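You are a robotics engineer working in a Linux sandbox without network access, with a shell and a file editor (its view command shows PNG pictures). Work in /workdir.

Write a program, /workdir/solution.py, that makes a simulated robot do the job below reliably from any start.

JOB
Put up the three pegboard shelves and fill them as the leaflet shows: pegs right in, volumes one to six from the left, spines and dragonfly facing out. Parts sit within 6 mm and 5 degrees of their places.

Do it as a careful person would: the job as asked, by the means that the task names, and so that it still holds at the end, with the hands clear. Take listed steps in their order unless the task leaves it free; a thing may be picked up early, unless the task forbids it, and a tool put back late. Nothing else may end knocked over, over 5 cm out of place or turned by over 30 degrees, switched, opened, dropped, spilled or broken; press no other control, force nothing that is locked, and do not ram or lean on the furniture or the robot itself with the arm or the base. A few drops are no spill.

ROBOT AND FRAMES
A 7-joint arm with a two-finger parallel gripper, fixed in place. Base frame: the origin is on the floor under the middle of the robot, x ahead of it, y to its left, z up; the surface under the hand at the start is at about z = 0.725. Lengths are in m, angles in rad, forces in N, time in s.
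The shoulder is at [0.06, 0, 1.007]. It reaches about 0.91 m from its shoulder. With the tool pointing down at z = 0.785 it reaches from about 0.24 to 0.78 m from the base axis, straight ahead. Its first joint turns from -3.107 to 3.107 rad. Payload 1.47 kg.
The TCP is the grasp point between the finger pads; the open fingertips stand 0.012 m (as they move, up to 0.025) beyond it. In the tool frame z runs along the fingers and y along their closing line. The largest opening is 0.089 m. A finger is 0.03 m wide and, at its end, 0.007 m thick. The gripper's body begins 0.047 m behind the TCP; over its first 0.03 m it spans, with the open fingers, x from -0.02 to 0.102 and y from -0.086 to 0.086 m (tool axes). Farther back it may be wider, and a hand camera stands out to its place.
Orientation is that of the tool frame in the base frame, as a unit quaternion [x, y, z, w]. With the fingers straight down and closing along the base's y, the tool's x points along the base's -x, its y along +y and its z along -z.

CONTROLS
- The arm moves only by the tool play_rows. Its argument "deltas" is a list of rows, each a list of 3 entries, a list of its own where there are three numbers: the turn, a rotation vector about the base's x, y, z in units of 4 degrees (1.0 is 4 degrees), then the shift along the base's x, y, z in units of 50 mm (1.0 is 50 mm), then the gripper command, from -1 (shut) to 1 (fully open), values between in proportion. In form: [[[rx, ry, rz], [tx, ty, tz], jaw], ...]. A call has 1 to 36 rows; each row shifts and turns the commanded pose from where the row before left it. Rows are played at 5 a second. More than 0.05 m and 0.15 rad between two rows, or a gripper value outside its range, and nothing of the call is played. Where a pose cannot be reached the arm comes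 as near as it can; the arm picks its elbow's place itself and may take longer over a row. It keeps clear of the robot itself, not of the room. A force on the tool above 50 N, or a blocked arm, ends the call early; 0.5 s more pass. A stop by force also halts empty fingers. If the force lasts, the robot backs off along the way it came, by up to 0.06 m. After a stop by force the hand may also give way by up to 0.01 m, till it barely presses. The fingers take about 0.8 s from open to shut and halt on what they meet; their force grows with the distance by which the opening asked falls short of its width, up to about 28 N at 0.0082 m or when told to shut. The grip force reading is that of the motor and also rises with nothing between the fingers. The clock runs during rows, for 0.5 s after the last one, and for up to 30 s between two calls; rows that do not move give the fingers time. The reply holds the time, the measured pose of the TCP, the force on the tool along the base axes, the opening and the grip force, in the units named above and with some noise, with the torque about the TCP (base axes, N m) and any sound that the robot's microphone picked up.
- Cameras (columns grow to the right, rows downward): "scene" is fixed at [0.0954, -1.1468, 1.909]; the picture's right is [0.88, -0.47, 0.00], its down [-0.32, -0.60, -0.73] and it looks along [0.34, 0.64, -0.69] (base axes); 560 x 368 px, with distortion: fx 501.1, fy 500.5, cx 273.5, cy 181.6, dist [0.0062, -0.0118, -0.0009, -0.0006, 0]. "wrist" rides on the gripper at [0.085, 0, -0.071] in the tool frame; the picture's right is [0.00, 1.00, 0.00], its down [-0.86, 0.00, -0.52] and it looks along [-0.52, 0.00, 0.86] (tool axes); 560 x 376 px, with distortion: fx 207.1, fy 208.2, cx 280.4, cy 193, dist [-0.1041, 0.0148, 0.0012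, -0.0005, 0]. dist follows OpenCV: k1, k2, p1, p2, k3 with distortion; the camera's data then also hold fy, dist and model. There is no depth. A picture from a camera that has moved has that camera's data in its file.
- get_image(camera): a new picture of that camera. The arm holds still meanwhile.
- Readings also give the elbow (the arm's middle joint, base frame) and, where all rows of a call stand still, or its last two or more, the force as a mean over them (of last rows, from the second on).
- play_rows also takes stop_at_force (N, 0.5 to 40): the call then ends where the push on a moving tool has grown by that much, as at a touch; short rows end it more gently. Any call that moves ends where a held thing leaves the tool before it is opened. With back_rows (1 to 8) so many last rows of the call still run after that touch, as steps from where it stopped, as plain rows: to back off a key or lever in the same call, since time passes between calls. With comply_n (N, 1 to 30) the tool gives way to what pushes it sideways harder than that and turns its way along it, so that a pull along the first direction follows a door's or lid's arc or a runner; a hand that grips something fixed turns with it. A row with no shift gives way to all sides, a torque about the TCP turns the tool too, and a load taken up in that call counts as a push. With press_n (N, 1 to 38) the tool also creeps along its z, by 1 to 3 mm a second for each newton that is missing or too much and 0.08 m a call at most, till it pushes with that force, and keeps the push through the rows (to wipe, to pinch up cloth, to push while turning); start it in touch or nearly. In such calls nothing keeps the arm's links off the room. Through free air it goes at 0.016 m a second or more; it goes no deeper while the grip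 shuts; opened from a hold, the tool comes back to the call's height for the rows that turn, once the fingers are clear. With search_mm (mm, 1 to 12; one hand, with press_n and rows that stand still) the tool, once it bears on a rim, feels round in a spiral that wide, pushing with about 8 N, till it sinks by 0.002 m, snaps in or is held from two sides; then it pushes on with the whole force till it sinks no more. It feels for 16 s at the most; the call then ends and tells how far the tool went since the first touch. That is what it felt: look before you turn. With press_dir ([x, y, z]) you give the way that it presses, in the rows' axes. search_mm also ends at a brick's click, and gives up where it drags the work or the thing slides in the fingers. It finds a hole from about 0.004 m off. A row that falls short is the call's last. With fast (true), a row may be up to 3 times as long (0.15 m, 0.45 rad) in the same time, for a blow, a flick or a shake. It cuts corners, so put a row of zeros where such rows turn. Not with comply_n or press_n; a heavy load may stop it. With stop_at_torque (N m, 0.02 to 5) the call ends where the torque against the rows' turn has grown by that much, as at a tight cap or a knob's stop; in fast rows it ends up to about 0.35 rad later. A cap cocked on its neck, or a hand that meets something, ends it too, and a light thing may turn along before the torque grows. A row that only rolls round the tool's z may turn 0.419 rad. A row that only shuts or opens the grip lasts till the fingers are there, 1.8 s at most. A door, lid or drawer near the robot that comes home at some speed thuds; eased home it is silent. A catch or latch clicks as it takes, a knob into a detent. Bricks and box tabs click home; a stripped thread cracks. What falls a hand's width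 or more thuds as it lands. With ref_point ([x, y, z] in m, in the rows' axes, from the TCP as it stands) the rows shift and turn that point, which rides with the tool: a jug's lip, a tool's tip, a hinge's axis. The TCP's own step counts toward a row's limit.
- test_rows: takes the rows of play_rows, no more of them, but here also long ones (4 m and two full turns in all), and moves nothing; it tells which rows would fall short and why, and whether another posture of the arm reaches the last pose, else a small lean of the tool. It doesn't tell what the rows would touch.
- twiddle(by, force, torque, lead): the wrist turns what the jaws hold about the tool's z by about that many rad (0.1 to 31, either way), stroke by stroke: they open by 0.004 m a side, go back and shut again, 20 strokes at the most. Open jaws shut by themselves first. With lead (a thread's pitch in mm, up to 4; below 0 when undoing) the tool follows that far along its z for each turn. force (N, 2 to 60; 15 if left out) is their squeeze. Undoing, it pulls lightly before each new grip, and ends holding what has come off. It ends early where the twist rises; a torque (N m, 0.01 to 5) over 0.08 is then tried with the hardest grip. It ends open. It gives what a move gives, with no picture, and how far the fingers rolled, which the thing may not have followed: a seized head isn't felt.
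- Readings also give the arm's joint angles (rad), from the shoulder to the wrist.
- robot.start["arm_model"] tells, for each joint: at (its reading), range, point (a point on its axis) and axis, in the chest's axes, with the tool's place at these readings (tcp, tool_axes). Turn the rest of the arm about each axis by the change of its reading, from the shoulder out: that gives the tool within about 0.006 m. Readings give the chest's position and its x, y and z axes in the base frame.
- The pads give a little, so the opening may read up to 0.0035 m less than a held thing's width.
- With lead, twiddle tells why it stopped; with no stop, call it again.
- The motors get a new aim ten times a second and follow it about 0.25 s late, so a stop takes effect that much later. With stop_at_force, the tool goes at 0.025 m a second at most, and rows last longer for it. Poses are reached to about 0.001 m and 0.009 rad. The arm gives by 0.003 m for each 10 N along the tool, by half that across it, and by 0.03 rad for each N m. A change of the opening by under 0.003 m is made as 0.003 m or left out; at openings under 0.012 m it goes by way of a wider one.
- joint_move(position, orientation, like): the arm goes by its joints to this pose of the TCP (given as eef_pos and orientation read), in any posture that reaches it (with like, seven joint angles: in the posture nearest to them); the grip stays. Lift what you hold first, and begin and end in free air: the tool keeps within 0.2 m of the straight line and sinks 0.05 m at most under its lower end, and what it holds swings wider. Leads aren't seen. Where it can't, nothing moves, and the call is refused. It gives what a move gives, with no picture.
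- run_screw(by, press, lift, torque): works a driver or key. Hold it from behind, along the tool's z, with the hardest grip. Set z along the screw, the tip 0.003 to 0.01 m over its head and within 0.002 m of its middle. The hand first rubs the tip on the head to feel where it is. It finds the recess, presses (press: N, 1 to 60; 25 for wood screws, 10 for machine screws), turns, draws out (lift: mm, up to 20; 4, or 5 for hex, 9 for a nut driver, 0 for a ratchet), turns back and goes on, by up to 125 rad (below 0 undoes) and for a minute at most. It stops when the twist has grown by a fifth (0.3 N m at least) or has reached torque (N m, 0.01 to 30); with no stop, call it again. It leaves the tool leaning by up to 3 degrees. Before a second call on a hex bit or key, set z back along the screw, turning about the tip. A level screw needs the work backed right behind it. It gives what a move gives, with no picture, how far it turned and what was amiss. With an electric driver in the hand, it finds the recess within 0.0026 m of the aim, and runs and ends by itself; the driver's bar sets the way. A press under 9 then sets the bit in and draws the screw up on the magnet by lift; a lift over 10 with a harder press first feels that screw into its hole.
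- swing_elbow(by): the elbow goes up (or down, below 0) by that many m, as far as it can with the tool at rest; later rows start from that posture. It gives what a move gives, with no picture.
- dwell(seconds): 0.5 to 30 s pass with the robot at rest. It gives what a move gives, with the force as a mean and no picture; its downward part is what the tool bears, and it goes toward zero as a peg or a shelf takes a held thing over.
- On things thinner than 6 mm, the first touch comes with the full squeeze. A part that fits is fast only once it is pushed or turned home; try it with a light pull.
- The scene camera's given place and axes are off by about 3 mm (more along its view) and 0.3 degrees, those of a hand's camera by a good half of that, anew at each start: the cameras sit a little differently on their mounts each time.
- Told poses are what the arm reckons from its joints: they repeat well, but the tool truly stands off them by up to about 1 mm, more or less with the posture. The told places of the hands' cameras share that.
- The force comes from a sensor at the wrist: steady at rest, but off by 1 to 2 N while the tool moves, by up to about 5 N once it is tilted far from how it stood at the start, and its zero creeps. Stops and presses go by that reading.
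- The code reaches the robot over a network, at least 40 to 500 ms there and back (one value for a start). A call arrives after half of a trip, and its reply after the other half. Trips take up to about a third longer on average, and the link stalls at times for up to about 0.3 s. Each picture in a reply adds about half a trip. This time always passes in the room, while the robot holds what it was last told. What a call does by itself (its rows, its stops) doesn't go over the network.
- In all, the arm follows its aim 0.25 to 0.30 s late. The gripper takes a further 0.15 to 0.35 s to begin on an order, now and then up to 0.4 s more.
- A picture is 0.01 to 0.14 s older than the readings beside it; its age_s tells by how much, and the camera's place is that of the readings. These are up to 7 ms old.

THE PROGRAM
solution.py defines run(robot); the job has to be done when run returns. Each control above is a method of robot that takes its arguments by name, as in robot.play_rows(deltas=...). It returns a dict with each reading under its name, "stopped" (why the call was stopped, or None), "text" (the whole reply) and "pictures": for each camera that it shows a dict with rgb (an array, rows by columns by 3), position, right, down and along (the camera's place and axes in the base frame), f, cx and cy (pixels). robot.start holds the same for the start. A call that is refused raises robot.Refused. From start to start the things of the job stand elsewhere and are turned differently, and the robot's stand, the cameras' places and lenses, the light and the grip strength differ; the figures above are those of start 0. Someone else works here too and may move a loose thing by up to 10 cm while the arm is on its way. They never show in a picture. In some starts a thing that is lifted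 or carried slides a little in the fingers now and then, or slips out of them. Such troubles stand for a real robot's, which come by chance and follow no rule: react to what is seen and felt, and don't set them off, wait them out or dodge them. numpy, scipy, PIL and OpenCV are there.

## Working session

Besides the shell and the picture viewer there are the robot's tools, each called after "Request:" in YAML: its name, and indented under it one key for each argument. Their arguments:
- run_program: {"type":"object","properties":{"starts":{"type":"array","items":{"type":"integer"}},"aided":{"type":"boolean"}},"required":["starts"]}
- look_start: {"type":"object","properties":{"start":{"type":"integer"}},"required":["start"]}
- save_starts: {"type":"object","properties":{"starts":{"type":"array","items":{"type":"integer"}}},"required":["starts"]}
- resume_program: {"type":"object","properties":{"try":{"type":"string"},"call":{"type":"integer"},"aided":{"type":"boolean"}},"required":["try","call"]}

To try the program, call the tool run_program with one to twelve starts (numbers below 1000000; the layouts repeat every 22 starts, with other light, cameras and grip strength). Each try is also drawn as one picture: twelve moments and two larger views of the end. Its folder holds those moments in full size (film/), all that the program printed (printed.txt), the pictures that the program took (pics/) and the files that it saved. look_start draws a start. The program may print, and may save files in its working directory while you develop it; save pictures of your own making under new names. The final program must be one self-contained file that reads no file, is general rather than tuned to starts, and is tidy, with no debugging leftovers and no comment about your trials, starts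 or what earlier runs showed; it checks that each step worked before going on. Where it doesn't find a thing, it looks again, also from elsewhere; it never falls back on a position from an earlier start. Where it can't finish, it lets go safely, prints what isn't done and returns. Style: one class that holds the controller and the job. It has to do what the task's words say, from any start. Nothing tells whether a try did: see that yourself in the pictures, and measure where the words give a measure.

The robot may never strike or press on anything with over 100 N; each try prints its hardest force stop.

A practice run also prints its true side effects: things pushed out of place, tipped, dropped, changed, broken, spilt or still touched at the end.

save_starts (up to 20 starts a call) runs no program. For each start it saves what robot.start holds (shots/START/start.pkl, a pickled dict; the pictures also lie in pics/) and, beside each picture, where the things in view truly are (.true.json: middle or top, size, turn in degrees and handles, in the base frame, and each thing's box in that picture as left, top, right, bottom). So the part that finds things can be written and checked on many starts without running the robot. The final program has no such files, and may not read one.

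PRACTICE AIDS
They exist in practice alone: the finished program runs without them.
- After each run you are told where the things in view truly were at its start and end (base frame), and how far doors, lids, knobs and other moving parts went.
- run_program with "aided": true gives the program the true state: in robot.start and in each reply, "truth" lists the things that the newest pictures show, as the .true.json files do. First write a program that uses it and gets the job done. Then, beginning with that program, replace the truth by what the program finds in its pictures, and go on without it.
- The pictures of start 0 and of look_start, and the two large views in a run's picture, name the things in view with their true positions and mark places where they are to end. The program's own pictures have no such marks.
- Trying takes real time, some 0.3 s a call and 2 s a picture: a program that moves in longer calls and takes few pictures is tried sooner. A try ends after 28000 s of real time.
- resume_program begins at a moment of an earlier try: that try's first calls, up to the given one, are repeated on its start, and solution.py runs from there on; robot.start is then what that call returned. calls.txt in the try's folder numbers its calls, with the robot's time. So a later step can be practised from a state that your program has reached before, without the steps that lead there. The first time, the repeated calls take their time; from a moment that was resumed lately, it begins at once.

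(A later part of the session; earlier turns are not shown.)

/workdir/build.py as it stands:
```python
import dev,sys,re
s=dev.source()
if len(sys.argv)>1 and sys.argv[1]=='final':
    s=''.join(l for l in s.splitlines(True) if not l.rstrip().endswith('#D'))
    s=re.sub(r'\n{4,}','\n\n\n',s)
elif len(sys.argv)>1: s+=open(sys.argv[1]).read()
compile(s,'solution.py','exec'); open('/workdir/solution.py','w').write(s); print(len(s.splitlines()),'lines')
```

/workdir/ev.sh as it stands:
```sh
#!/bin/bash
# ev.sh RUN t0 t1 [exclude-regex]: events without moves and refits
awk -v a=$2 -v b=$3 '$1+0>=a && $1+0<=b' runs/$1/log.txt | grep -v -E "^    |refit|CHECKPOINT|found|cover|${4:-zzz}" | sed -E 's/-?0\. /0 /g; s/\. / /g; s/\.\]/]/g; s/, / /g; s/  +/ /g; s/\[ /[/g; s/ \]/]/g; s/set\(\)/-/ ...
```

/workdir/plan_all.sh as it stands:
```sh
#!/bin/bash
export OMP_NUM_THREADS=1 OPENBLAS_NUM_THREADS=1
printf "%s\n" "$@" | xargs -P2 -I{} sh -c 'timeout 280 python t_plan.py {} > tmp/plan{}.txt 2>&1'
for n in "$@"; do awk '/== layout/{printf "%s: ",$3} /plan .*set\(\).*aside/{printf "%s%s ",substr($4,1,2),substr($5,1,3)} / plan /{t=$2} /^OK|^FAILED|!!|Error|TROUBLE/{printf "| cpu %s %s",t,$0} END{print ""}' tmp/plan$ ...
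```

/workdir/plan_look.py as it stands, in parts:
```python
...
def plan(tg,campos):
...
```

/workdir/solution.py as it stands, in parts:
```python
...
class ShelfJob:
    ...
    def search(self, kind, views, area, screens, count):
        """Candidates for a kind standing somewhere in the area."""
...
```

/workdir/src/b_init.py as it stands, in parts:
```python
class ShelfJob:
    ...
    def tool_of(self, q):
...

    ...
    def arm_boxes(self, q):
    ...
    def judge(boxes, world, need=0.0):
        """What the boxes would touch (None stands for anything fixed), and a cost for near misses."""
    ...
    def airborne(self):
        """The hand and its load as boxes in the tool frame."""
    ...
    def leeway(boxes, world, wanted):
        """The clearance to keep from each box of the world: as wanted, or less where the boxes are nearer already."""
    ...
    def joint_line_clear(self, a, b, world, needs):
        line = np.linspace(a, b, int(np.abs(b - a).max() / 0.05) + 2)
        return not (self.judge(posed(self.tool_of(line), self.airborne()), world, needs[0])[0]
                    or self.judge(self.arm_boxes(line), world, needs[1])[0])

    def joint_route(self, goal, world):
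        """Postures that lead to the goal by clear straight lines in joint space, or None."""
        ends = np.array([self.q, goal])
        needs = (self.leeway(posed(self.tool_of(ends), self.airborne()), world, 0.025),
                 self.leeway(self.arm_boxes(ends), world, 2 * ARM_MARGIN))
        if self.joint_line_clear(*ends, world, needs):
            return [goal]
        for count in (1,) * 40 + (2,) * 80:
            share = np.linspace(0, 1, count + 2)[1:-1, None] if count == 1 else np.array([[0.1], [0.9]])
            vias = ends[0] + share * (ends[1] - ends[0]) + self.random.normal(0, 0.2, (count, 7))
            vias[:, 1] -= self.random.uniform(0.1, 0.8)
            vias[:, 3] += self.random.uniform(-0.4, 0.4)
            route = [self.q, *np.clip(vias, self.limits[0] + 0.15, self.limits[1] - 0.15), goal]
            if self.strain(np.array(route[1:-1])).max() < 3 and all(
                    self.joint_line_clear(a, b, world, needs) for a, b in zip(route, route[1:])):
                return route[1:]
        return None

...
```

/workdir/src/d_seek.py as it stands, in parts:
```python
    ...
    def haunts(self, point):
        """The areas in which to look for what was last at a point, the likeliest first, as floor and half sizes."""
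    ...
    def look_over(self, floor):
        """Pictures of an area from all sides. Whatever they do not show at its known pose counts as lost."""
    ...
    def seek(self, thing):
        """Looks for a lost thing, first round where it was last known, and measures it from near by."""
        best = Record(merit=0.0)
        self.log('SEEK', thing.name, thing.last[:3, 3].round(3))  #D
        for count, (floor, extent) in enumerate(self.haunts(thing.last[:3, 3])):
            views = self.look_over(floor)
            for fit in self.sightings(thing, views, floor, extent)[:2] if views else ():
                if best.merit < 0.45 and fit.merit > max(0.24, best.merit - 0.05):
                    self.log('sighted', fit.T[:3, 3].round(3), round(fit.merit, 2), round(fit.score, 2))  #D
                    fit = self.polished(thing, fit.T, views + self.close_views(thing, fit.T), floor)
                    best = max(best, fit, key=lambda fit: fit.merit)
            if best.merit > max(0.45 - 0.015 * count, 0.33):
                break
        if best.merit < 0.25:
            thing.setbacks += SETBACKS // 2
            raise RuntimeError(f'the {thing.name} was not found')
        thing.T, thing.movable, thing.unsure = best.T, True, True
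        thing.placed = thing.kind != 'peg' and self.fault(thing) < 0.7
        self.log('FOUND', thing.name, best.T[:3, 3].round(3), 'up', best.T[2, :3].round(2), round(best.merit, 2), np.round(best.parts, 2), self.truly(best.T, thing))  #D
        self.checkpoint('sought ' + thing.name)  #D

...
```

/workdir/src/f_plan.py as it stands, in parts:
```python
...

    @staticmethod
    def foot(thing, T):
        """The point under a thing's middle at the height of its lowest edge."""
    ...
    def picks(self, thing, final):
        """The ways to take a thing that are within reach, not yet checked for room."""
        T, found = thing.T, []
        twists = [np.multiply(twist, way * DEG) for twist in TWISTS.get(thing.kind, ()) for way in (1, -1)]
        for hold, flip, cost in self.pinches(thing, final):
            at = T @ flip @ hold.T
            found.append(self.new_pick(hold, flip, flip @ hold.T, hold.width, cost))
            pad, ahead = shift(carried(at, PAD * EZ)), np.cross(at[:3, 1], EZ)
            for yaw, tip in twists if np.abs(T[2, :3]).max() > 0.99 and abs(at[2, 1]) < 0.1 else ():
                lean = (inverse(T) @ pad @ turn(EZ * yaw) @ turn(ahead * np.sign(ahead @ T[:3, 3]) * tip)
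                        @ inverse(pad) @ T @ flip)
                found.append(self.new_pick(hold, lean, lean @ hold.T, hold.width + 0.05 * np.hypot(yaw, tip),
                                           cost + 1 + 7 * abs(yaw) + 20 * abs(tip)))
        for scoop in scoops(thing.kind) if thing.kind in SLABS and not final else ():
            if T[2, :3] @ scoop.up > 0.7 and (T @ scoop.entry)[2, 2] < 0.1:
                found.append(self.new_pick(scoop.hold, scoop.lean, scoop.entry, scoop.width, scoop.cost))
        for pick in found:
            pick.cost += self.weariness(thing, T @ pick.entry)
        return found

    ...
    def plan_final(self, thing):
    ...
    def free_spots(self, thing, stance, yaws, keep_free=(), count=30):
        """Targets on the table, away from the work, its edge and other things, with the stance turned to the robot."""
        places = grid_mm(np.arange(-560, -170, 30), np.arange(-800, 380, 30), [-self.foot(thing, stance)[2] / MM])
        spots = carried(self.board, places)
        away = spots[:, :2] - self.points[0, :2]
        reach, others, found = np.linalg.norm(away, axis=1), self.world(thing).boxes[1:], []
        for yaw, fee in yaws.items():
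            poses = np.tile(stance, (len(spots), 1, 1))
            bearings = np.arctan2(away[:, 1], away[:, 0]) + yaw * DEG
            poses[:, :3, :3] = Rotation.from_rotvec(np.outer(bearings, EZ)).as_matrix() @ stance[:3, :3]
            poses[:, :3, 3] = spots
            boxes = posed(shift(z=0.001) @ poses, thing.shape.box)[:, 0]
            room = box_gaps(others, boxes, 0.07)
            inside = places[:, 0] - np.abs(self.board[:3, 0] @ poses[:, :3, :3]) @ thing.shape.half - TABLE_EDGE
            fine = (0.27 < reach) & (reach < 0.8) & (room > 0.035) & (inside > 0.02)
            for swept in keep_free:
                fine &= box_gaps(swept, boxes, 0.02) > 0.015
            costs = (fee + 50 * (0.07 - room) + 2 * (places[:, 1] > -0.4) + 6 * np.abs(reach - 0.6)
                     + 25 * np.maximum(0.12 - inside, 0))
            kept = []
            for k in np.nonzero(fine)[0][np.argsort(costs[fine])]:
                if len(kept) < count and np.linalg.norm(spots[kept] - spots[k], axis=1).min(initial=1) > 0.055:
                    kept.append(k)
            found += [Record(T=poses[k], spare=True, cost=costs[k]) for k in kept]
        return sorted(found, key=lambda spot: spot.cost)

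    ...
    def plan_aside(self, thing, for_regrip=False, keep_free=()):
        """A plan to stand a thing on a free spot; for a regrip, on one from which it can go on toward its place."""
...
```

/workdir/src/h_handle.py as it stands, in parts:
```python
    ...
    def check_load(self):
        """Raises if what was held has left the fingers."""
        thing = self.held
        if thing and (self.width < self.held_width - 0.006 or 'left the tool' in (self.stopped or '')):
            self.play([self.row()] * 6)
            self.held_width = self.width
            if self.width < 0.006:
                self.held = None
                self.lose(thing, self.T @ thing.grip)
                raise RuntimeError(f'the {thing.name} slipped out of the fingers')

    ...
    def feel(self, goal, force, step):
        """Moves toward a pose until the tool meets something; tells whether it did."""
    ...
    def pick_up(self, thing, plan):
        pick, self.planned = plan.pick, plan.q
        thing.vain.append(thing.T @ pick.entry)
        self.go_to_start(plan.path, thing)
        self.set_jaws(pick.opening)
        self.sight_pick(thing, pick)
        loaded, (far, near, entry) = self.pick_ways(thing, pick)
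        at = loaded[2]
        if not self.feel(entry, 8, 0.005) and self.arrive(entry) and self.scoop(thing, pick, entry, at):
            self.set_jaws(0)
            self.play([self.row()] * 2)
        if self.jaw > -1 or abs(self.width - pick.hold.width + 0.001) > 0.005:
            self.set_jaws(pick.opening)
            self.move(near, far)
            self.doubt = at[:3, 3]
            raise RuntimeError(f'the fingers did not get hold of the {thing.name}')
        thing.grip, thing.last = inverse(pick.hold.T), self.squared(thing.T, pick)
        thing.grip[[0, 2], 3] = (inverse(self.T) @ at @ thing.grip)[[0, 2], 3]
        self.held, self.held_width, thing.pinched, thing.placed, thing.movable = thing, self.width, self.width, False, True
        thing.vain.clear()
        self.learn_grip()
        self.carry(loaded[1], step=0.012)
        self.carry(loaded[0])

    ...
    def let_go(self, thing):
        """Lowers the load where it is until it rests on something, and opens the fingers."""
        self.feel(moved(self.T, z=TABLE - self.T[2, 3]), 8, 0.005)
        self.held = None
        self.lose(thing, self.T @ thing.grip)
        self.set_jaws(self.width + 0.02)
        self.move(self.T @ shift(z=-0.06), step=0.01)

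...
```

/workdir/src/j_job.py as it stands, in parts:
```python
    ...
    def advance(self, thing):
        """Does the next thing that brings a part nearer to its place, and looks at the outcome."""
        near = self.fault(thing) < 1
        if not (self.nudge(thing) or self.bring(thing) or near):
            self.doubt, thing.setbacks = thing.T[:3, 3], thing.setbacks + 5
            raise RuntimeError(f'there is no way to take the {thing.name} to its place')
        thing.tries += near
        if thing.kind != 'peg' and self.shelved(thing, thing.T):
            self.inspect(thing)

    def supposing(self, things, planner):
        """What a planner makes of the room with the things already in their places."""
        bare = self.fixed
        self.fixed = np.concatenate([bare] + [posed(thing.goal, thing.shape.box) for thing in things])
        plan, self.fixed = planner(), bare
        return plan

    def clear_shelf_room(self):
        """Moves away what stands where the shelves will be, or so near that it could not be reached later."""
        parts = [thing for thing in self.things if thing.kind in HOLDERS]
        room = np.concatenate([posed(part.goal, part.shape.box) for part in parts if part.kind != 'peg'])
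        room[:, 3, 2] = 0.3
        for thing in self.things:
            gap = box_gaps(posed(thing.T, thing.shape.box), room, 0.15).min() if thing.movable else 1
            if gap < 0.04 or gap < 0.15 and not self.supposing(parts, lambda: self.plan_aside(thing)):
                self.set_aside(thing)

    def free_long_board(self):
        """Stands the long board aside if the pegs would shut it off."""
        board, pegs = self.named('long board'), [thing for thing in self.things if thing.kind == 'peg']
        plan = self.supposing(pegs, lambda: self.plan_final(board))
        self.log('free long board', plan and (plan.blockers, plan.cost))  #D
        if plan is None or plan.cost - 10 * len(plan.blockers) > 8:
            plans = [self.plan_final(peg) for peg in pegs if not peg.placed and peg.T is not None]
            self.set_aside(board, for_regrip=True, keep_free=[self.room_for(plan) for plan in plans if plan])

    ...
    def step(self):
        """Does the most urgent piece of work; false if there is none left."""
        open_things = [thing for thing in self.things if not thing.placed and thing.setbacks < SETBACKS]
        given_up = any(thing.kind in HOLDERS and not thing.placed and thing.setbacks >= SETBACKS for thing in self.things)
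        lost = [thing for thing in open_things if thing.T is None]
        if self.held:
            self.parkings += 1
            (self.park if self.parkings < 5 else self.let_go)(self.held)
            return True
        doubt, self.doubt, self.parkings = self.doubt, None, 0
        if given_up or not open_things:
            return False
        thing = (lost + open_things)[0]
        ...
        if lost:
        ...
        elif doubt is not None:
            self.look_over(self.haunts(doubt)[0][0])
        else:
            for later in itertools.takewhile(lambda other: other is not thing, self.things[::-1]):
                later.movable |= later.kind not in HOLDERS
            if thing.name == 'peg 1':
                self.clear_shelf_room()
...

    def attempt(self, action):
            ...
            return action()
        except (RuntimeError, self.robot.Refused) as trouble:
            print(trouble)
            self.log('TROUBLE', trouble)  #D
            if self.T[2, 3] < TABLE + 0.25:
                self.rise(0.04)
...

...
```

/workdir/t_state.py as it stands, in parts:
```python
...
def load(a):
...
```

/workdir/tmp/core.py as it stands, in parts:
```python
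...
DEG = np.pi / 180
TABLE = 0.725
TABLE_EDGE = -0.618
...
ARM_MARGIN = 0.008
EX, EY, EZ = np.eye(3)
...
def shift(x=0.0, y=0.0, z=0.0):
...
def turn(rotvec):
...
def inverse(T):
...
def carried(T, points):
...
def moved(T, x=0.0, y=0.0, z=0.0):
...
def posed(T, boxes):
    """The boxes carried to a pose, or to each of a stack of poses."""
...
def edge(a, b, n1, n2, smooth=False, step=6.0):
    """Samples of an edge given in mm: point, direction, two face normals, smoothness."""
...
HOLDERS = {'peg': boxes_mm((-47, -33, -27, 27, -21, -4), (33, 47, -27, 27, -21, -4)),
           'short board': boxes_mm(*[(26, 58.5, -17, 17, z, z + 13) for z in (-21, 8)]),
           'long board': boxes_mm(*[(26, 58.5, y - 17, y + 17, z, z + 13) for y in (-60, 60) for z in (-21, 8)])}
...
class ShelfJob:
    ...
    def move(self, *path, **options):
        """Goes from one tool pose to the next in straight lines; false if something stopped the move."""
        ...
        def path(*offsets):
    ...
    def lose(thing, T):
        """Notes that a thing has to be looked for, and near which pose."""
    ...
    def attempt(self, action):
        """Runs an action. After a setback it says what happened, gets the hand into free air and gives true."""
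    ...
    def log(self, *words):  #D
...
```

```bash
cd /workdir && ./ev.sh 031_start135 1767 2690 "learn|grip |AUDIT|refused|plan volume 1 None|shift |sighted|SEEK" 130 | cut -c1-130 | head -36; cat src/f_slide.py | sed -n '/def settled/,$p'
```

```text
1815.6 REMEASURE volume 1 [3 -22 -6 -6 3 1] up [-0.04 1 -0.06] 0.66  blue [-0.8 0.4 -0.2] yaw 25 tilt 94
1815.6 loose volume 1 drag (- np.float64(1.7))
1863.1 REMEASURE volume 1 [4 -19 -6 -6 2 1] up [-0.03 1 -0.07] 0.67  blue [-0.6 0.8 0.1] yaw 23 tilt 94
1863.1 loose volume 1 drag (- np.float64(1.8))
1912.1 REMEASURE volume 1 [2 -11 -5 -5 2 1] up [-0.03 1 -0.07] 0.67  blue [-0.8 0.9 -0.3] yaw 21 tilt 94
1912.1 loose volume 1 drag (- np.float64(2.0))
1960.6 REMEASURE volume 1 [3 -10 -5 -5 2 1] up [-0.03 1 -0.07] 0.68  blue [-0.8 1.3 -0.2] yaw 18 tilt 95
1960.6 TROUBLE there is no way to take the volume 1 to its place
1987.0 loose volume 1 drag (- np.float64(3.0))
2041.1 REMEASURE volume 1 [2 -15 -5 -5 2 0] up [-0.03 1 -0.07] 0.69  blue [-0.7 1.1 -0.4] yaw 18 tilt 95
2041.1 loose volume 1 drag (- np.float64(2.8))
2099.5 REMEASURE volume 1 [4 -22 -6 -6 2 0] up [-0.03 1 -0.07] 0.69  blue [-0.8 1.1 -0.2] yaw 18 tilt 95
2099.5 loose volume 1 drag (- np.float64(2.9))
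2152.7 REMEASURE volume 1 [4 -10 -7 -9 -1 -1] up [0 1 0.01] 0.7  blue [-1.1 0.8 -0.1] yaw -14 tilt 90
2152.7 loose volume 1 drag (- np.float64(3.1))
2209.5 REMEASURE volume 1 [2 -13 -7 -8 0 -0] up [0 1 0.01] 0.69  blue [-0.8 0.4 -0.1] yaw -13 tilt 90
2209.5 loose volume 1 drag (- np.float64(3.9))
2266.8 REMEASURE volume 1 [-4 -13 0 0 0 0] up [0 1 -0] 0.72  blue [-1.2 0.6 0] yaw -5 tilt 90
2266.8 route 10.0 [[-0.124 -0.02] [-0.162 0.023] [-0.162 0.023]] plan_tip -
2266.8 loose volume 1 drag (- np.float64(1.8))
2301.7 REMEASURE volume 1 [3 -10 0 0 0 5] up [0 1 0] 0.71  blue [-1 1.1 0] yaw -12 tilt 90
2301.7 route 7.8 [[-0.157 0.012] [-0.162 0.023] [-0.162 0.023]] plan_tip -
2301.7 loose volume 1 drag (- np.float64(0.5))
2338.0 REMEASURE volume 1 [0 -2 0 0 0 3] up [0 1 -0] 0.67  blue [-1.4 1.1 0] yaw 31 tilt 90
2338.0 route 8.1 [[-0.16 0.02] [-0.162 0.023] [-0.162 0.023]] plan_tip -
2338.0 loose volume 1 drag (- np.float64(0.8))
2372.2 REMEASURE volume 1 [0 -2 0 0 0 3] up [0 1 -0] 0.69  blue [-1.4 1 0] yaw 0 tilt 90
2372.2 TROUBLE there is no way to take the volume 1 to its place
2396.3 route 8.8 [[-0.16 0.02] [-0.162 0.023] [-0.162 0.023]] plan_tip -
2396.3 loose volume 1 drag (- np.float64(0.9))
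2441.4 REMEASURE volume 1 [0 -2 0 0 0 3] up [0 1 0] 0.67  blue [-0.9 1 0] yaw -38 tilt 90
2441.4 loose volume 1 tip_up (- np.float64(3.8))
2469.5 tip -0.0 [0 3.5 0] [1.5 -4.5 0.7]
2471.3 tip 1.5 [0 3.5 0] [2.2 -5.1 2.2]
2473.2 tip 2.8 [0 3.5 0] [1.8 -4.3 3.2]
2474.8 tip 3.5 [0 3.5 0] [2.9 -3.2 4.4]
    def settled(thing, level, props):
        """The pose in which a slab comes to rest on the boxes that are in the way of its level pose."""
        half, middle = thing.shape.half, level[:3, 3]
        spans = [np.linspace(-size, size, int(size / 0.003)) if size > half.min() else [0] for size in half]
        offsets = np.array(list(itertools.product(*spans))) @ level[:3, :3].T
        heights = 10 * (1 - sight(middle + 10 * EZ, middle + offsets - half.min() * EZ, props))
        plane = linprog(EZ, A_ub=-offsets * (1, 1, 0) - EZ, b_ub=-heights, bounds=(None, None)).x
        return shift(middle + plane[2] * EZ) @ inverse(attitude(np.r_[plane[:2], -1])) @ shift(-middle) @ level

    def slide(self, thing, way, world):
        """The poses that a propped slab passes as it is shifted one way, until it lies flat or runs into something."""
        level, box, boxes = self.levelled(thing, self.board), thing.shape.box, world.boxes
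        low = boxes[:, 2, 3] + (np.abs(boxes[:, 2, :3]) * boxes[:, 3, :3]).sum(1) < TABLE + 0.06
        poses, blockers = [self.settled(thing, level, boxes[low])], set()
        need = np.minimum(self.leeway(posed(np.array([thing.T, poses[0]]), box), world, 0.0), -0.002)
        while len(poses) < 26 and carried(inverse(self.board), level[:3, 3])[0] > TABLE_EDGE + 0.06:
            rise = STRIDE * abs(poses[-1][:3, :3] @ self.upper_face(thing) @ way)
            blockers = blockers | self.judge(posed(moved(poses[-1], way * STRIDE), box), world,
                                             np.where(low, -0.002 - rise, need))[0]
            level = moved(level, way * STRIDE)
            poses = poses + [self.settled(thing, level, boxes[low])]
            flat = all(T[2, 3] < level[2, 3] + 0.001 for T in poses[-2:])
            if None not in blockers:
                yield Record(poses=poses, blockers=blockers, flat=flat, way=way)
            if None in blockers or flat:
                break

    def shoves(self, thing, axis, stop, world):
        """The paths on which the fingertips push a slab through a slide's poses by the rim behind one of its axes."""
        rim = (self.upper_face(thing) - axis) * thing.shape.half
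        top, back = carried(thing.T, rim), -thing.T[:3, :3] @ axis
        tops = [carried(T, rim)[2] for T in stop.poses[:len(stop.poses) - 2 * stop.flat]] or [top[2]]
        heights = np.pad(np.minimum.accumulate(np.r_[top[2], tops][::-1])[::-1], (0, 2), 'edge')[1:len(stop.poses) + 1]
        for depth, (tilt, roll) in itertools.product((0.013, 0.009), SHOVE_LEANS):
            at = slant(tilt * DEG, np.arctan2(back[1], back[0])) @ turn(EZ * roll * DEG)
            at[:3, 3] = top * (1, 1, 0) - at[:3, :3] @ (-0.0155 * np.cos(roll * DEG), 0, 0.022)
            steps = [moved(at, stop.way * STRIDE * k + EZ * (height - depth)) for k, height in enumerate(heights)]
            sunk = top[2] - heights[0] + depth
            behind = moved(steps[0], unit(back * (1, 1, 0)) * (0.012 + sunk * np.tan(max(tilt, 0) * DEG)))
            path = [moved(behind @ shift(z=-0.13), z=0.03), moved(behind, z=sunk + 0.012), behind, *steps[1:],
                    moved(steps[-1] @ shift(z=-0.13), -0.01 * stop.way)]
            touched, near = self.hand_clash(path, SPREAD, world)
            yield Record(path=path, act=self.shove, blockers=touched, cost=0.3 * near + abs(tilt) / 40)

    def plan_shift(self, thing):
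        """The best way to shift a propped slab until it can be taken or lies flat; None if there is none.

        It is shoved by a rim, or dragged by its top if that is not downhill. Each vain try makes the choice more random.
        """
        world, level, up, stops = self.world(thing), self.levelled(thing, self.board), self.upper_face(thing), []
        if self.shelved(thing, thing.T) or thing.T[2, 3] < level[2, 3] + 0.002:
            return None
        for axis, skew in itertools.product([axis for axis in AXES if not axis @ up], (0, 30, -30)):
            way = carried(turn(EZ * skew * DEG), level[:3, :3] @ axis)
            line = Record(axis=axis, open=True, fees={})
            cost = abs(skew) / 40 + 2 * abs(way @ self.board[:3, 1]) + self.random.uniform(0, 1.5 * len(thing.vain))
            stops += [(cost + 0.2 * len(stop.poses), line, stop) for stop in self.slide(thing, way, world)][1:]

        def fee(line, stop, k):
            if k not in line.fees:
                pick = self.imagining(thing, stop.poses[k], self.plan_take)
                line.fees[k] = self.price(pick) / 2 if pick else np.inf
            return line.fees[k]

        best, least = None, 50
        for cost, line, stop in sorted(stops, key=lambda entry: entry[0]):
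            cost, last = cost + self.price(Record(blockers=stop.blockers, cost=0.0)), len(stop.poses) - 1
            if not line.open or cost + 3.5 > least:
                continue
            if stop.flat:
                cost += 6 + 6 * (carried(inverse(self.board), stop.poses[-1][:3, 3])[0] > -0.3)
            else:
                cost += fee(line, stop, last) if fee(line, stop, last - 1) < np.inf else np.inf
            if cost < least:
                options = self.shoves(thing, line.axis, stop, world)
                if stop.way @ thing.T[:3, :3] @ up < 0.06:
                    options = itertools.chain(options, self.drags(thing, shift(stop.way * STRIDE * last), world))
                leg = self.best_of(thing, options, world, 2)
                line.open = None not in leg.blockers
                if cost + self.price(leg) < least:
                    least = cost + self.price(leg)
                    best = Record(**vars(leg) | {'blockers': leg.blockers | stop.blockers, 'T': stop.poses[-1]},
                                  room=posed(np.array(stop.poses), thing.shape.box))
                    self.log('shift', round(least, 1), (stop.way * STRIDE * last * 1000).round(), 'flat' * stop.flat, leg.act.__name__, best.blockers)  #D
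        return best

    def plan_tip(self, thing):
        """The path on which the shut fingertips tip up a slab that lies against a kerb; None if there is none."""
        world, half, options = self.world(thing), thing.shape.half, []
        for kerb, out in itertools.product(KERBS, (0.008, 0.016, 0.024)) if self.upper_face(thing) is not None else ():
            x, y, z = carried(inverse(self.board @ kerb), thing.T[:3, 3])
            kerb = self.board @ kerb @ shift(y=y)
            axes = kerb[:3, :3].T @ thing.T[:3, :3]
            length = 2 * half[np.abs(axes[0]).argmax()]
            if np.abs(axes[0]).max() < 0.98 or abs(x + length / 2 + 0.01) > 0.013 or abs(y) > 0.025 or z > half.min() - 0.005:
                continue
            flat, poses, arc = shift(-length / 2, 0, half.min() - 0.008), [], []
            flat[:3, :3] = axes.round()
            for angle in np.linspace(0, 89.3, 7) * DEG:
                frame = kerb @ turn(EY * angle)
                at = turn(kerb[:3, 1] * (0.45 * angle - 30 * DEG)) @ slant(0, heading(self.board) + np.pi)
                tip = at[:3, :3] @ (0, 0.007 * np.sign(at[:3, 1] @ kerb[:3, 0]), 0.025)
                at[:3, 3] = carried(frame, np.array([-length, 0, 0.006])) - out * self.board[:3, 0] - tip
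                poses.append(frame @ flat)
                arc.append(Record(T=at, way=frame[:3, 0]))
            behind = moved(arc[0].T, kerb[:3, 0] * (x + length / 2 - 0.01))
            path = [moved(behind, z=0.14), moved(behind, z=0.03), behind] + [step.T for step in arc] + [moved(at, z=0.05)]
            touched, near = self.hand_clash(path, 0.0, world)
            touched |= self.judge(posed(shift(z=0.003) @ np.array(poses), thing.shape.box), world, -0.002)[0]
            options.append(Record(path=path, arc=arc, T=poses[-1], room=posed(np.array(poses), thing.shape.box),
                                  act=self.tip_up, blockers=touched, cost=0.3 * near + 100 * out))
            if None not in touched:
                self.check_arm(thing, options[-1], world)
        return min((option for option in options if None not in option.blockers), key=self.price, default=None)
```

```bash
cd /workdir && python - <<'EOF'
import re
def sub(f,a,b,n=1):
    s=open(f).read(); assert s.count(a)>=1,(f,a); 
    if n==1: assert s.count(a)==1,(f,a,s.count(a))
    open(f,'w').write(s.replace(a,b))
# A
sub('src/j_job.py',"later.movable |= later.kind not in HOLDERS","later.movable |= later.T is not None and (later.kind not in HOLDERS or thing.cornered and not later.placed)")
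sub('src/j_job.py',"except (RuntimeError, self.robot.Refused) as trouble:\n            print(trouble)\n            self.log('TROUBLE', trouble)  #D\n",
 "except Exception as trouble:\n            print(trouble)\n            self.log('TROUBLE', trouble, '' if isinstance(trouble, RuntimeError) else __import__('traceback').format_exc())  #D\n")
sub('src/j_job.py',"self.doubt, thing.setbacks = thing.T[:3, 3], thing.setbacks + 5","self.doubt, thing.setbacks, thing.cornered = thing.T[:3, 3], thing.setbacks + 5, True")
sub('src/h_handle.py',"""        self.feel(moved(self.T, z=TABLE - self.T[2, 3]), 8, 0.005)
        self.held = None
""","""        self.held = None
        self.feel(moved(self.T, z=TABLE - self.T[2, 3]), 8, 0.005)
""")
# B
sub('src/b_init.py',"""        line = np.linspace(a, b, int(np.abs(b - a).max() / 0.05) + 2)
        return not (self.judge(posed(self.tool_of(line), self.airborne()), world, needs[0])[0]
                    or self.judge(self.arm_boxes(line), world, needs[1])[0])
""","""        line = np.linspace(a, b, int(np.abs(b - a).max() / 0.05) + 2)
        tools = self.tool_of(line)
        return not (self.held and self.inland(tools[:, :3, 3]).min() < needs.inland
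                    or self.judge(posed(tools, self.airborne()), world, needs.hand)[0]
                    or self.judge(self.arm_boxes(line), world, needs.arm)[0])
""")
sub('src/b_init.py','''        """Postures that lead to the goal by clear straight lines in joint space, or None."""
        ends = np.array([self.q, goal])
        needs = (self.leeway(posed(self.tool_of(ends), self.airborne()), world, 0.025),
                 self.leeway(self.arm_boxes(ends), world, 2 * ARM_MARGIN))
''','''        """Postures that lead to the goal by clear straight lines in joint space, with a load over the table; or None."""
        ends = np.array([self.q, goal])
        needs = Record(hand=self.leeway(posed(self.tool_of(ends), self.airborne()), world, 0.025),
                       arm=self.leeway(self.arm_boxes(ends), world, 2 * ARM_MARGIN),
                       inland=self.held and self.inland(self.tool_of(ends)[:, :3, 3]).min(initial=0.18) - 0.03)
''')
sub('src/b_init.py','''    @staticmethod
    def swept(''','''    def inland(self, points):
        """How far points lie inside the table's front edge."""
        return carried(inverse(self.board), points)[..., 0] - TABLE_EDGE

    @staticmethod
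    def swept(''')
sub('src/f_plan.py',"inside = places[:, 0] - np.abs(self.board[:3, 0] @ poses[:, :3, :3]) @ thing.shape.half - TABLE_EDGE","inside = self.inland(spots) - np.abs(self.board[:3, 0] @ poses[:, :3, :3]) @ thing.shape.half")
sub('src/f_plan.py',"+ 25 * np.maximum(0.12 - inside, 0))","+ 350 * np.maximum(0.17 - inside, 0) ** 2)")
sub('src/f_slide.py',"carried(inverse(self.board), level[:3, 3])[0] > TABLE_EDGE + 0.06","self.inland(level[:3, 3]) > 0.06")
# D
sub('src/f_plan.py',"cost + 1 + 7 * abs(yaw) + 20 * abs(tip)))","cost + 1 + 7 * abs(yaw) + 20 * abs(tip) + 4 * len(thing.vain)))")
# E
sub('src/d_seek.py',"thing.T, thing.movable, thing.unsure = best.T, True, True","thing.T, thing.movable, thing.unsure, thing.faint = best.T, True, True, best.merit < 0.45")
sub('src/h_handle.py',"        thing.vain.clear()\n","        thing.vain, thing.faint = [], False\n")
sub('src/j_job.py',"            self.look_over(self.haunts(doubt)[0][0])\n","""            self.look_over(self.haunts(doubt)[0][0])
            for other in open_things:
                if other.faint:
                    self.lose(other, other.last)
""")
EOF
grep -n "vain=" src/*.py; grep -n "TABLE_EDGE" src/*.py | cut -c1-170; cat src/e_survey.py | sed -n 1,104p
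```

```text
src/e_survey.py:53:                      tries=0, setbacks=0, vain=[], last=shift(0.5), goal=self.board @ goal @ turn(EZ * yaw * DEG))
src/a_head.py:24:TABLE_EDGE = -0.618
src/a_head.py:407:TABLE_TOP = boxes_mm((TABLE_EDGE / MM - 2, 400, -1500, 800, -125, 0))
src/b_init.py:162:        return carried(inverse(self.board), points)[..., 0] - TABLE_EDGE
src/f_slide.py:49:                    if carried(inverse(self.board), level[:3, 3])[0] + x > TABLE_EDGE + 0.04]
src/f_slide.py:50:        edges = ([shift(TABLE_EDGE, y) for y in np.arange(-0.56, 0.42, 0.06)] if floor is self.board
src/f_slide.py:123:        bends = [Record(T=T) for T in bends if carried(inverse(floor), T[:3, 3])[0] > TABLE_EDGE + 0.07]
    # ------------------------------------------------------------------ survey

    def look_from(self, eye, tilt, yaw=0.0, roll=0.0):
        """Takes a picture with the camera at a place; None if the arm cannot get there."""
        T = slant(tilt * DEG, yaw * DEG) @ turn(EZ * roll * DEG)
        T[:3, 3] = eye - T[:3, :3] @ CAMERA
        bare = self.fixed
        if any(thing.T is None for thing in self.things):
            self.fixed = np.concatenate([bare, posed(self.board, LITTER)])
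        try:
            if self.judge(posed(T, self.airborne()), self.world(), 0.015)[0]:
                return None
            self.go_to_start([T])
        except RuntimeError:
            return None
        finally:
            self.fixed = bare
        return self.look()

    def locate_pegboard(self):
        """Finds the pegboard, which also places the furniture round it."""
        for y in (0.0, -0.12, 0.1):
            view = self.look_from(np.array([0.5, y, 1.2]), 60)
            guess = view and self.find_pegboard(view)
            if guess is not None:
                break
        else:
            raise RuntimeError('the pegboard was not found')
        self.fixed = np.concatenate([self.fixed, posed(guess, np.concatenate([FURNITURE, CLUTTER]))])
        views = [view] + [self.look_from(carried(guess, np.array(eye) * MM), *angles) for eye, angles in (
            ((-230, 120, 370), (50, 10, -80)), ((-170, 0, 300), (85, 0, 0)), ((-230, -120, 370), (50, -10, 80)))]
        return guess, [view for view in views if view]

    def survey(self):
        """Finds the pegboard and all parts from a sweep over the table."""
        guess, views = self.locate_pegboard()
        sweep = [(x, y) for k, y in enumerate((-380, -170, 40, 210, 350)) for x in (-450, -290, -110)[::(-1) ** k]]
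        views += filter(None, [self.look_from(carried(guess, np.array([x, y, 385]) * MM), 22 + (x > -200) * 6)
                               for x, y in sweep])
        self.board = self.calibrate(guess, views)
        self.board[2, 3] = TABLE
        self.fixed = np.concatenate([posed(self.board, TABLE_TOP), OWN_BASE, posed(self.board, FURNITURE)])
        self.log('pegboard', self.board[:3, 3].round(4), heading(self.board), twist_between(np.eye(4), self.mount).round(4), self.cast)  #D
        self.things = [self.new_thing(*step) for step in LEAFLET]
        self.find_all(views)

    def new_thing(self, name, kind, place, yaw):
        """A part not yet found. The pegs have play in their holes, so all that they carry sags a little."""
        goal = shift(np.array(place) * MM)
        if kind != 'peg':
            goal = moved(goal, z=goal[0, 3] * SAG - 0.0007) @ turn(-EY * SAG)
        return Record(name=name, kind=kind, shape=KINDS[kind], T=None, placed=False, movable=False, unsure=False,
                      tries=0, setbacks=0, vain=[], last=shift(0.5), goal=self.board @ goal @ turn(EZ * yaw * DEG))

    def screens(self, *left_out):
        """Everything that hides or confuses a part on the table."""
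        return np.concatenate([self.world(*left_out).boxes[1:], posed(self.board, NOT_TABLE)])

    def table_area(self):
        return (self.board[0, 3] - 0.6, self.board[1, 3] - 0.56), (self.board[0, 3] + 0.11, self.board[1, 3] + 0.49)

    def best_fits(self, kind, count, views, area, screens, spots=12):
        """Up to count good candidates that stand in nothing else."""
        found, solid = [], screens[screens[:, 3, :3].min(1) > 0.0045]
        for fit in self.search(kind, views, area, screens, spots):
            box = posed(fit.T, KINDS[kind].box)
            if len(found) < count and fit.merit > 0.34 and box_gaps(box, solid).min() > -0.012:
                found.append(fit)
                solid = np.concatenate([solid, box])
        return found

    def find_all(self, views):
        for kind in ('book', 'long board', 'short board', 'peg', 'vase', 'plant', 'bookend', 'frame'):
            things = [thing for thing in self.things if thing.kind == kind]
            fits = self.best_fits(kind, len(things), views, self.table_area(), self.screens())
            if kind == 'book':
                things = self.tell_volumes(things, fits)
            elif kind == 'bookend':
                fits.sort(key=lambda fit: -fit.T[0, 0])
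            else:
                fits.sort(key=lambda fit: -fit.T[1, 3])
            for thing, fit in zip(things, fits):
                thing.T, thing.movable = fit.T, kind not in ('peg', 'long board', 'short board')
                self.log('found', thing.name, fit.T[:3, 3].round(4), round(heading(fit.T) / DEG, 1), round(fit.merit, 2))  #D
        for thing in self.things:
            if thing.T is not None and not thing.movable:
                self.fixed = np.concatenate([self.fixed, posed(thing.T, HOLDERS[thing.kind])])

    def tell_volumes(self, books, fits):
        """The volumes that the fits show, told apart by their covers; also turns each fit spine to the front."""
        costs = np.zeros((len(fits), len(books)))
        for row, fit in zip(costs, fits):
            others = np.concatenate([self.screens()] + [posed(other.T, KINDS['book'].box)
                                                        for other in fits if other is not fit])
            if fit.T[0, 0] < 0:
                fit.T = fit.T @ turn(EZ * np.pi)
            looks = self.looks_of('book', fit.T, fit.views, others)
            if looks['spine'].mean() > looks['pages'].mean() + 0.5 and np.std(looks['pages'] - looks['body']) > 0.12:
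                fit.T = fit.T @ turn(EZ * np.pi)
            sides = [looks[side] for side in ('left', 'right') if not np.isnan(looks[side][0])] or [looks['spine']]
            miss = np.nan_to_num(np.mean(sides, axis=0) - looks['body']) - (list(COVERS.values()) - np.log([235, 230, 215]))
            row[:] = np.std(miss, axis=1) + 0.1 * np.abs(miss.mean(1) + 0.3)
            self.log('cover', fit.T[:2, 3].round(3), (np.mean(sides, axis=0) - looks['body']).round(2), row.round(2))  #D
        return [books[k] for k in linear_sum_assignment(costs)[1]]
```

```bash
cd /workdir && python - <<'EOF'
def sub(f,a,b):
    s=open(f).read(); assert s.count(a)==1,(f,a,s.count(a)); open(f,'w').write(s.replace(a,b))
sub('src/e_survey.py','''        """A part not yet found. The pegs have play in their holes, so all that they carry sags a little."""
''','''        """A part not yet found. The pegs have play in their holes, so all that they carry sags a little.

        movable: it may be set aside. unsure: it has fallen, so it is measured anew after each move.
        faint: it showed only weakly when it was found. cornered: no way to its place was found.
        tries: corrections made at its place. vain: the tool's poses in tries that did not get it off the table.
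        """
''')
sub('src/e_survey.py','''unsure=False,
                      tries=0, setbacks=0, vain=[], last=shift(0.5), goal=self.board @ goal @ turn(EZ * yaw * DEG))''','''unsure=False,
                      faint=False, cornered=False, tries=0, setbacks=0, vain=[], last=shift(0.5),
                      goal=self.board @ goal @ turn(EZ * yaw * DEG))''')
sub('src/d_seek.py',"thing.T, thing.movable, thing.unsure, thing.faint = best.T, True, True, best.merit < 0.45\n","thing.T, thing.movable, thing.unsure = best.T, True, True\n        thing.faint = best.merit < 0.45 and thing.setbacks < 5\n")
EOF
cat t_state.py; grep -n "vain" t_*.py | cut -c1-160; grep CHECKPOINT runs/031_start123/log.txt | tail -3
```

```text
"""load(run, time) -> mock job at the checkpoint nearest that time"""
from t_fall import *
import collections,functools
@functools.lru_cache(None)
def states(run):
    S=[]
    with open(f'runs/{run}/states.pkl','rb') as f:
        while True:
            try: S.append(pickle.load(f))
            except EOFError: return S
def load(a):
    run,t=a.split(':'); run=run.replace('_','_start')
    t,label,st=min(states(run),key=lambda s:abs(s[0]-float(t))); st=copy.deepcopy(st)
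    r=Mock(pickle.load(open(f"shots/{int(run.split('start')[1])%22}/start.pkl",'rb'))); j=K(r)
    for k in ('T','q','board','fixed','things'): setattr(j,k,st[k])
    r.bind(j); j.t0=time.process_time()
    for th in j.things:
        th.shape=C.KINDS[th.kind]; th.setbacks=0; th.vain=[]
    th0={t.name:t for t in states(run)[0][2]['things']}
    j.fixed=np.concatenate([j.fixed[:11]]+[C.posed(th0[t.name].T,C.HOLDERS[t.kind]) for t in j.things if t.kind in C.HOLDERS])
    th=j.named(label.replace('loose ','').replace('sought ',''))
    print('==',a,label,(C.carried(C.inverse(j.board),th.T[:3,3])*1000).round(),th.T[2,:3].round(2))
    return j,th
if __name__=='__main__':
  for a in sys.argv[1:]:
    j,th=load(a)
    try:
        for k in range(7):
            if not th.placed: j.advance(th)
        print('OK' if th.placed else 'FAILED',round(j.robot.t),round(time.process_time()-j.t0))
    except RuntimeError as e: print('FAILED',e,round(time.process_time()-j.t0))
t_state.py:18:        th.shape=C.KINDS[th.kind]; th.setbacks=0; th.vain=[]
438.7 CHECKPOINT peg 5
493.7 CHECKPOINT peg 6
614.6 CHECKPOINT sought peg 6
```

```bash
cd /workdir && sed -i 's/th.setbacks=0; th.vain=\[\]/th.setbacks=0; th.vain=[]; th.faint=th.cornered=False/' t_state.py && cat > tmp/t1.py <<'EOF'
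import sys; sys.path.insert(0,'/workdir')
from t_state import *
j,th=load('031_123:614')
for k in range(5):
    if not th.placed:
        j.doubt=None
        j.attempt(j.step)
print(th.placed)
EOF
timeout 280 python tmp/t1.py 2>&1 | cut -c1-150 | tail -22; grep -n "def new_thing\|Record(name" t_plan.py t_fall.py | head
```

```text
== 031_123:614 sought peg 6 [-263. -187.   10.] [-0. -0.  1.]
  0 peg 6 None
  0 peg 6 None
  1 loose peg 6 None None
there is no way to take the peg 6 to its place
  1 TROUBLE there is no way to take the peg 6 to its place 
  1 peg 6 None
  1 peg 6 None
  2 route 18.0 [[-0.263, -0.187], [-0.343, -0.187], [-0.343, -0.187]] plan_take {'left board'}
  2 loose peg 6 drag ({'left board'}, np.float64(2.2))
  3 left board set() 1.6 [0.405, -0.39] aside [0.0, 0.0, 0.0] straight [-1.0, 0.0, 0.0] 0.016 [-23.0, 0.0, 0.0] [-0.0, -0.0, -1.0]
  4 route 2.4 [[-0.263, -0.187], [-0.343, -0.187], [-0.343, -0.187]] plan_take set()
  4 loose peg 6 drag (set(), np.float64(1.9))
  5 peg 6 set() 7.3 [0.345, -0.63] aside [0.0, 0.0, 0.0] straight [0.0, 0.0, 1.0] 0.016 [-0.0, 0.0, 17.0] [0.0, 0.0, -1.0]
  6 peg 6 set() 4.9 [0.777, -0.23]  [0.0, 0.0, 0.0] straight [0.0, 0.0, 1.0] 0.01 [-17.0, -0.0, 22.0] [0.26, -0.59, -0.77]
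True
```

```bash
cd /workdir && (timeout 570 ./plan_all.sh 0 1 2 3 4 5 6 7 8 9 10 11 12 13 14 15 16 17 18 19 2>&1 | cut -c1-200)
```

```text
(no output)
```

```bash
cd /workdir && python build.py final && cat > t_lint.py <<'EOF'
import ast,re,collections
s=open('/workdir/solution.py').read(); t=ast.parse(s)
words=collections.Counter(re.findall(r'[A-Za-z_]\w*',s))
for n in ast.walk(t):
    if isinstance(n,ast.FunctionDef):
        if words[n.name]<2 and n.name not in('run','__init__'): print('unused def',n.name)
        names=collections.Counter(x.id for x in ast.walk(n) if isinstance(x,ast.Name) and isinstance(x.ctx,ast.Load))
        for x in ast.walk(n):
            if isinstance(x,ast.Name) and isinstance(x.ctx,ast.Store) and not names[x.id] and x.id!='_': print('unused local',n.name,x.id)
        for a in n.args.args:
            if not names[a.arg] and a.arg!='self': print('unused arg',n.name,a.arg)
for n in t.body:
    if isinstance(n,ast.Assign):
        for x in ast.walk(n.targets[0]):
            if isinstance(x,ast.Name) and words[x.id]<2: print('unused const',x.id)
loads={n.attr for n in ast.walk(t) if isinstance(n,ast.Attribute) and isinstance(n.ctx,ast.Load)}
for a in {n.attr for n in ast.walk(t) if isinstance(n,ast.Attribute) and isinstance(n.ctx,ast.Store)}-loads: print('attr never read',a)
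for n in ast.walk(t):
    if isinstance(n,ast.Call) and getattr(n.func,'id','')=='Record':
        for k in n.keywords:
            if k.arg and k.arg not in loads: print('field never read',k.arg,n.lineno)
print('long lines',[(i+1,len(l)) for i,l in enumerate(s.splitlines()) if len(l)>125])
print([l for l in s.splitlines() if re.search(r'log\(.*#D|truth|checkpoint|open\(|pickle|print\(',l)])
print('classes',[n.name for n in t.body if isinstance(n,ast.ClassDef)])
EOF
python t_lint.py
```

```text
2728 lines
unused arg check_arm thing
unused arg check_onward world
attr never read force
field never read weight 973
long lines [(494, 126), (1286, 126), (1330, 131), (1416, 129), (1833, 139), (1927, 128), (1944, 130), (2022, 128), (2123, 126), (2206, 127), (2259, 126)]
['            print(trouble)', "        print('Not done: ' + ', '.join(undone) if undone else 'All parts are in their places.')"]
classes ['ShelfJob']
```

```bash
cd /workdir && pkill -f t_plan.py; for n in 0 1 2 3 4 5 6 7 8 9 10 11 12 13 14 15 16 17 18 19; do [ tmp/plan$n.txt -nt src/d_seek.py ] && awk '/== layout/{printf "%s: ",$3} /plan .*set\(\).*aside/{printf "%s%s ",substr($4,1,2),substr($5,1,3)} / plan /{t=$2} /^OK|^FAILED|!!|Error|TROUBLE/{printf "| cpu %s %s",t,$0} END{print ""}' tmp/plan$n.txt | sed 's/(se//g' | cut -c1-170; done; for l in 494 973 1286 1330 1416 1833 1927 1944 2022 2123 2206 2259; do sed -n ${l}p solution.py; done
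```

```text
0: leboo vo1 vo2 pl vo3 vo5 vo5 fr pl riboo va | cpu 57 OK 1156 619
1: vo1 vo3 vo4 vo5 pl vo5 vo2 | cpu 45 OK 1035 555
2: vo1 vo6 pl vo3 fr vo5 va vo2 riboo | cpu 51 OK 1094 585
3: vo3 pl leboo vo5 loboa vo1 vo6 | cpu 59 OK 1030 556
4: vo1 vo3 vo4 pl vo5 riboo | cpu 46 OK 971 526
5: vo1 vo3 fr pl loboa vo4 va riboo | cpu 55 OK 1037 564
6: vo4 vo1 vo6 va | cpu 10 !!jointmove vase| cpu 10 !!jointmove vase| cpu 10 !!jointmove vase| cpu 10 !!jointmove vasepl vo3 loboa fr vo5 leboo | cpu 72 OK 1124 605
7: vo1 vo3 vo4 leboo pl vo5 leboo | cpu 69 OK 1013 548
8: vo3 vo4 vo5 vo1 loboa vo1 leboo | cpu 50 OK 1016 548
9: vo3 vo5 vo4 loboa pl vo1 leboo vo2 fr | cpu 66 OK 1000 545
10: vo2 vo3 vo4 vo6 va vo5 loboa vo1 | cpu 38 !!jointmove left bookend| cpu 38 !!jointmove left bookendfr | cpu 55 OK 1006 546
11: vo1 vo3 vo5 vo6 va loboa pl | cpu 30 !!jointmove long board| cpu 30 !!jointmove long board| cpu 30 !!jointmove long boardvo4 leboo | cpu 71 OK 1082 587
12: vo4 leboo vo5 pl vo3 va loboa | cpu 60 OK 1015 549
13: vo3 vo5 pl vo1 fr | cpu 55 OK 974 525
14: vo3 vo6 va riboo vo5 leboo | cpu 62 OK 1021 545
15: vo3 vo4 vo5 pl loboa vo2 riboo | cpu 53 OK 1025 557
16: vo1 vo3 vo6 riboo loboa vo5 vo4 | cpu 76 487 76 TROUBLE there is no way to take the left bookend to its place leboo vo2 fr | cpu 115 OK 1144 613
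17: vo3 leboo vo1 vo4 vo5 va loboa vo5 va vo2 riboo | cpu 55 OK 1114 610

    for up, into, side, overlap, roll in itertools.product(AXES, AXES, (0, -0.5, 0.5, -1, 1), (0.026, 0.019, 0.013), (1, -1)):
        return Record(index=np.nonzero(ok)[0], points=points, pull=across * scale[:, None], weight=weight,
        """A pose set square on a floor if it is nearly so, and whether it was; a round thing is rolled so that y is level."""
                inked, plain = (self.colour_of(carried(T, points), T[:3, :3] @ normal, [view], screens) for points in (on, beside))
            fits += [self.polished(thing, fit.T, views, floor) for fit in self.sightings(thing, views, around, (0.12, 0.12))[:2]]
        reached = [fee for fee, stances in STOPOVERS.get(thing.kind, {}).items() if (thing.T[2, :3] @ np.transpose(stances) < -0.99).any()]
            fee = sum(fee / 3 for fee, stances in STOPOVERS.get(thing.kind, {}).items() for down in stances if down @ ahead > 0)
        return [moved(twisted(start, way * phase / loops), radius * np.cos(2 * np.pi * phase), radius * np.sin(2 * np.pi * phase))
                bend.leg = self.best_of(thing, self.drags(thing, twisted(level, way * share) @ inverse(level), world), world, 2)
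            if np.abs(axes[0]).max() < 0.98 or abs(x + length / 2 + 0.01) > 0.013 or abs(y) > 0.025 or z > half.min() - 0.005:
            np.r_[np.cross(axis, carried(self.T, self.held.grip[:3, 3]) - pad), axis] * 0.5 * DEG for axis in (across, along)])
        swings = [swing for swing in (0, -12, 12, -25, 25, 38, 51, 64)[:5 + 3 * far] if swing * DEG < max(hanging, 0.2) + 0.3]
```

```bash
cd /workdir && grep -E " plan |TROUBLE|loose" tmp/plan16.txt | sed -n '/left bookend/p;/TROUBLE/p' | cut -c1-170 | head -12; grep -B1 -A1 "jointmove" tmp/plan11.txt | cut -c1-150 | head -8;  grep -B1 "jointmove" tmp/plan10.txt | cut -c1-150 | head -4; grep -B1 "jointmove" tmp/plan6.txt | cut -c1-150 | head -3
```

```text
465 73 plan left bookend ({'volume 4'}, 35.5, [0.286, -0.46], 'aside', [0.0, 0.0, 26.0], 'slanted', [0.0, 0.0, 1.0], 0.029, [-8.0, -1.0, -10.0], [0.86, -0.12, -0.5])
487 76 plan left bookend None
487 76 TROUBLE there is no way to take the left bookend to its place 
487 76 TROUBLE there is no way to take the left bookend to its place 
510 89 plan left bookend (set(), 21.7, [0.586, 0.29], 'aside', [0.0, 0.0, 26.0], 'drawn out', [0.0, 0.0, 1.0], 0.029, [-17.0, -1.0, 4.0], [0.7, -0.1, -0.71])
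535 91 plan left bookend ({'volume 2'}, 18.2, [0.763, 0.04], '', [0.0, 0.0, -26.0], 'straight', [0.0, 0.0, 1.0], 0.039, [-17.0, -1.0, -6.0], [0.93, 0.05, -0.37])
562 93 plan left bookend (set(), 8.7, [0.763, 0.04], '', [0.0, 0.0, -26.0], 'straight', [0.0, 0.0, 1.0], 0.039, [-17.0, -1.0, -6.0], [0.93, 0.05, -0.37])
367 30 plan long board (set(), 11.5, [0.762, -0.05], '', [0.0, 0.0, 0.0], 'straight', [0.0, 0.0, 1.0], 0.016, [-23.0, 0.0, 0.0], [0.0, -0.0, -1.0])
!!jointmove long board
!!jointmove long board
!!jointmove long board
410 32 plan left board (set(), 5.9, [0.762, 0.19], '', [0.0, 0.0, 0.0], 'straight', [0.0, 0.0, 1.0], 0.016, [-37.0, 0.0, 0.0], [0.26, -0.0, -0.97])
515 38 plan left bookend (set(), 15.0, [0.761, 0.04], '', [0.0, 0.0, 14.0], 'straight', [0.0, 0.0, 1.0], 0.028, [-17.0, -1.0, -6.0], [0.34, 0.86, -0.3
!!jointmove left bookend
!!jointmove left bookend
81 10 plan vase (set(), 16.9, [0.286, -0.7], 'aside', [0.0, 0.0, 0.0], 'straight', [0.0, 0.0, 1.0], 0.016, [-9.0, 0.0, 41.0], [0.97, 0.0, -0.26])
!!jointmove vase
!!jointmove vase
```

```bash
cd /workdir && python - <<'EOF'
def sub(f,a,b):
    s=open(f).read(); assert s.count(a)==1,(f,a,s.count(a)); open(f,'w').write(s.replace(a,b))
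sub('src/j_job.py','''        plan, self.fixed = planner(), bare
        return plan
''','''        plan, self.fixed = planner(), bare
        return plan.cost - 10 * len(plan.blockers) - plan.targets[0].cost * plan.place.spare if plan else np.inf
''')
sub('src/j_job.py','''    def supposing(self, things, planner):
        """What a planner makes of the room with the things already in their places."""''','''    def hardship(self, things, planner):
        """What a planner's plan would cost, apart from clearing its way, with the things already in their places."""''')
sub('src/j_job.py',"if gap < 0.04 or gap < 0.15 and not self.supposing(parts, lambda: self.plan_aside(thing)):","if gap < 0.04 or gap < 0.15 and self.hardship(parts, lambda: self.plan_aside(thing)) > 12:")
sub('src/j_job.py','''        plan = self.supposing(pegs, lambda: self.plan_final(board))
        self.log('free long board', plan and (plan.blockers, plan.cost))  #D
        if plan is None or plan.cost - 10 * len(plan.blockers) > 8:
''','''        if self.hardship(pegs, lambda: self.plan_final(board)) > 8:
''')
sub('src/f_plan.py',"+ 350 * np.maximum(0.17 - inside, 0) ** 2)","+ 25 * np.maximum(0.12 - inside, 0))")
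EOF
timeout 500 ./plan_all.sh 6 10 11 16 2>&1 | cut -c1-200; for n in 6 10 11 16; do grep " plan .*set().*aside" tmp/plan$n.txt | sed -E 's/.*set\(\), ([0-9.]+), (\[[^]]*\]).*/\1\2/' | tr -d ' ' | tr '\n' ' '; echo; done
```

```text
6: vo4 vo6 vo1 va | cpu 15 !!jointmove vase| cpu 15 !!jointmove vase| cpu 15 !!jointmove vase| cpu 15 !!jointmove vasepl vo3 loboa fr vo5 leboo | cpu 69 OK 1135 608
10: vo2 vo3 vo4 vo6 va vo5 loboa vo1 | cpu 42 !!jointmove left bookend| cpu 42 !!jointmove left bookendfr | cpu 62 OK 998 542
11: vo1 vo3 vo5 vo6 va loboa pl vo4 leboo | cpu 58 OK 1084 582
16: vo6 leboo | cpu 34 !!jointmove left bookend| cpu 34 !!jointmove left bookend| cpu 34 !!jointmove left bookendvo1 vo3 riboo loboa vo5 leboo fr | cpu 91 OK 1115 598
3.3[0.406,-0.49] 2.4[0.346,-0.58] 3.5[0.526,-0.49] 14.1[0.286,-0.7] 5.3[0.586,0.29] 5.7[0.496,-0.58] 6.8[0.256,-0.46] 4.6[0.466,0.29] 5.9[0.256,-0.58] 5.4[0.406,-0.34] 
4.0[0.405,-0.491] 3.2[0.345,-0.581] 4.4[0.495,-0.491] 3.9[0.613,0.319] 5.2[0.255,-0.641] 5.2[0.495,-0.641] 7.2[0.374,0.109] 5.8[0.345,-0.341] 1.6[0.405,-0.491] 
2.7[0.375,-0.52] 4.4[0.315,-0.609] 4.8[0.465,-0.55] 5.2[0.435,-0.67] 5.3[0.345,-0.369] 7.6[0.586,0.32] 5.6[0.616,0.17] 5.0[0.405,-0.28] 5.7[0.255,-0.489] 
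4.2[0.406,-0.49] 18.1[0.346,-0.61] 5.6[0.316,-0.49] 4.6[0.556,-0.58] 6.4[0.346,-0.34] 7.9[0.286,-0.64] 6.2[0.256,-0.61] 7.6[0.436,-0.28] 1.3[0.406,-0.49] 
```

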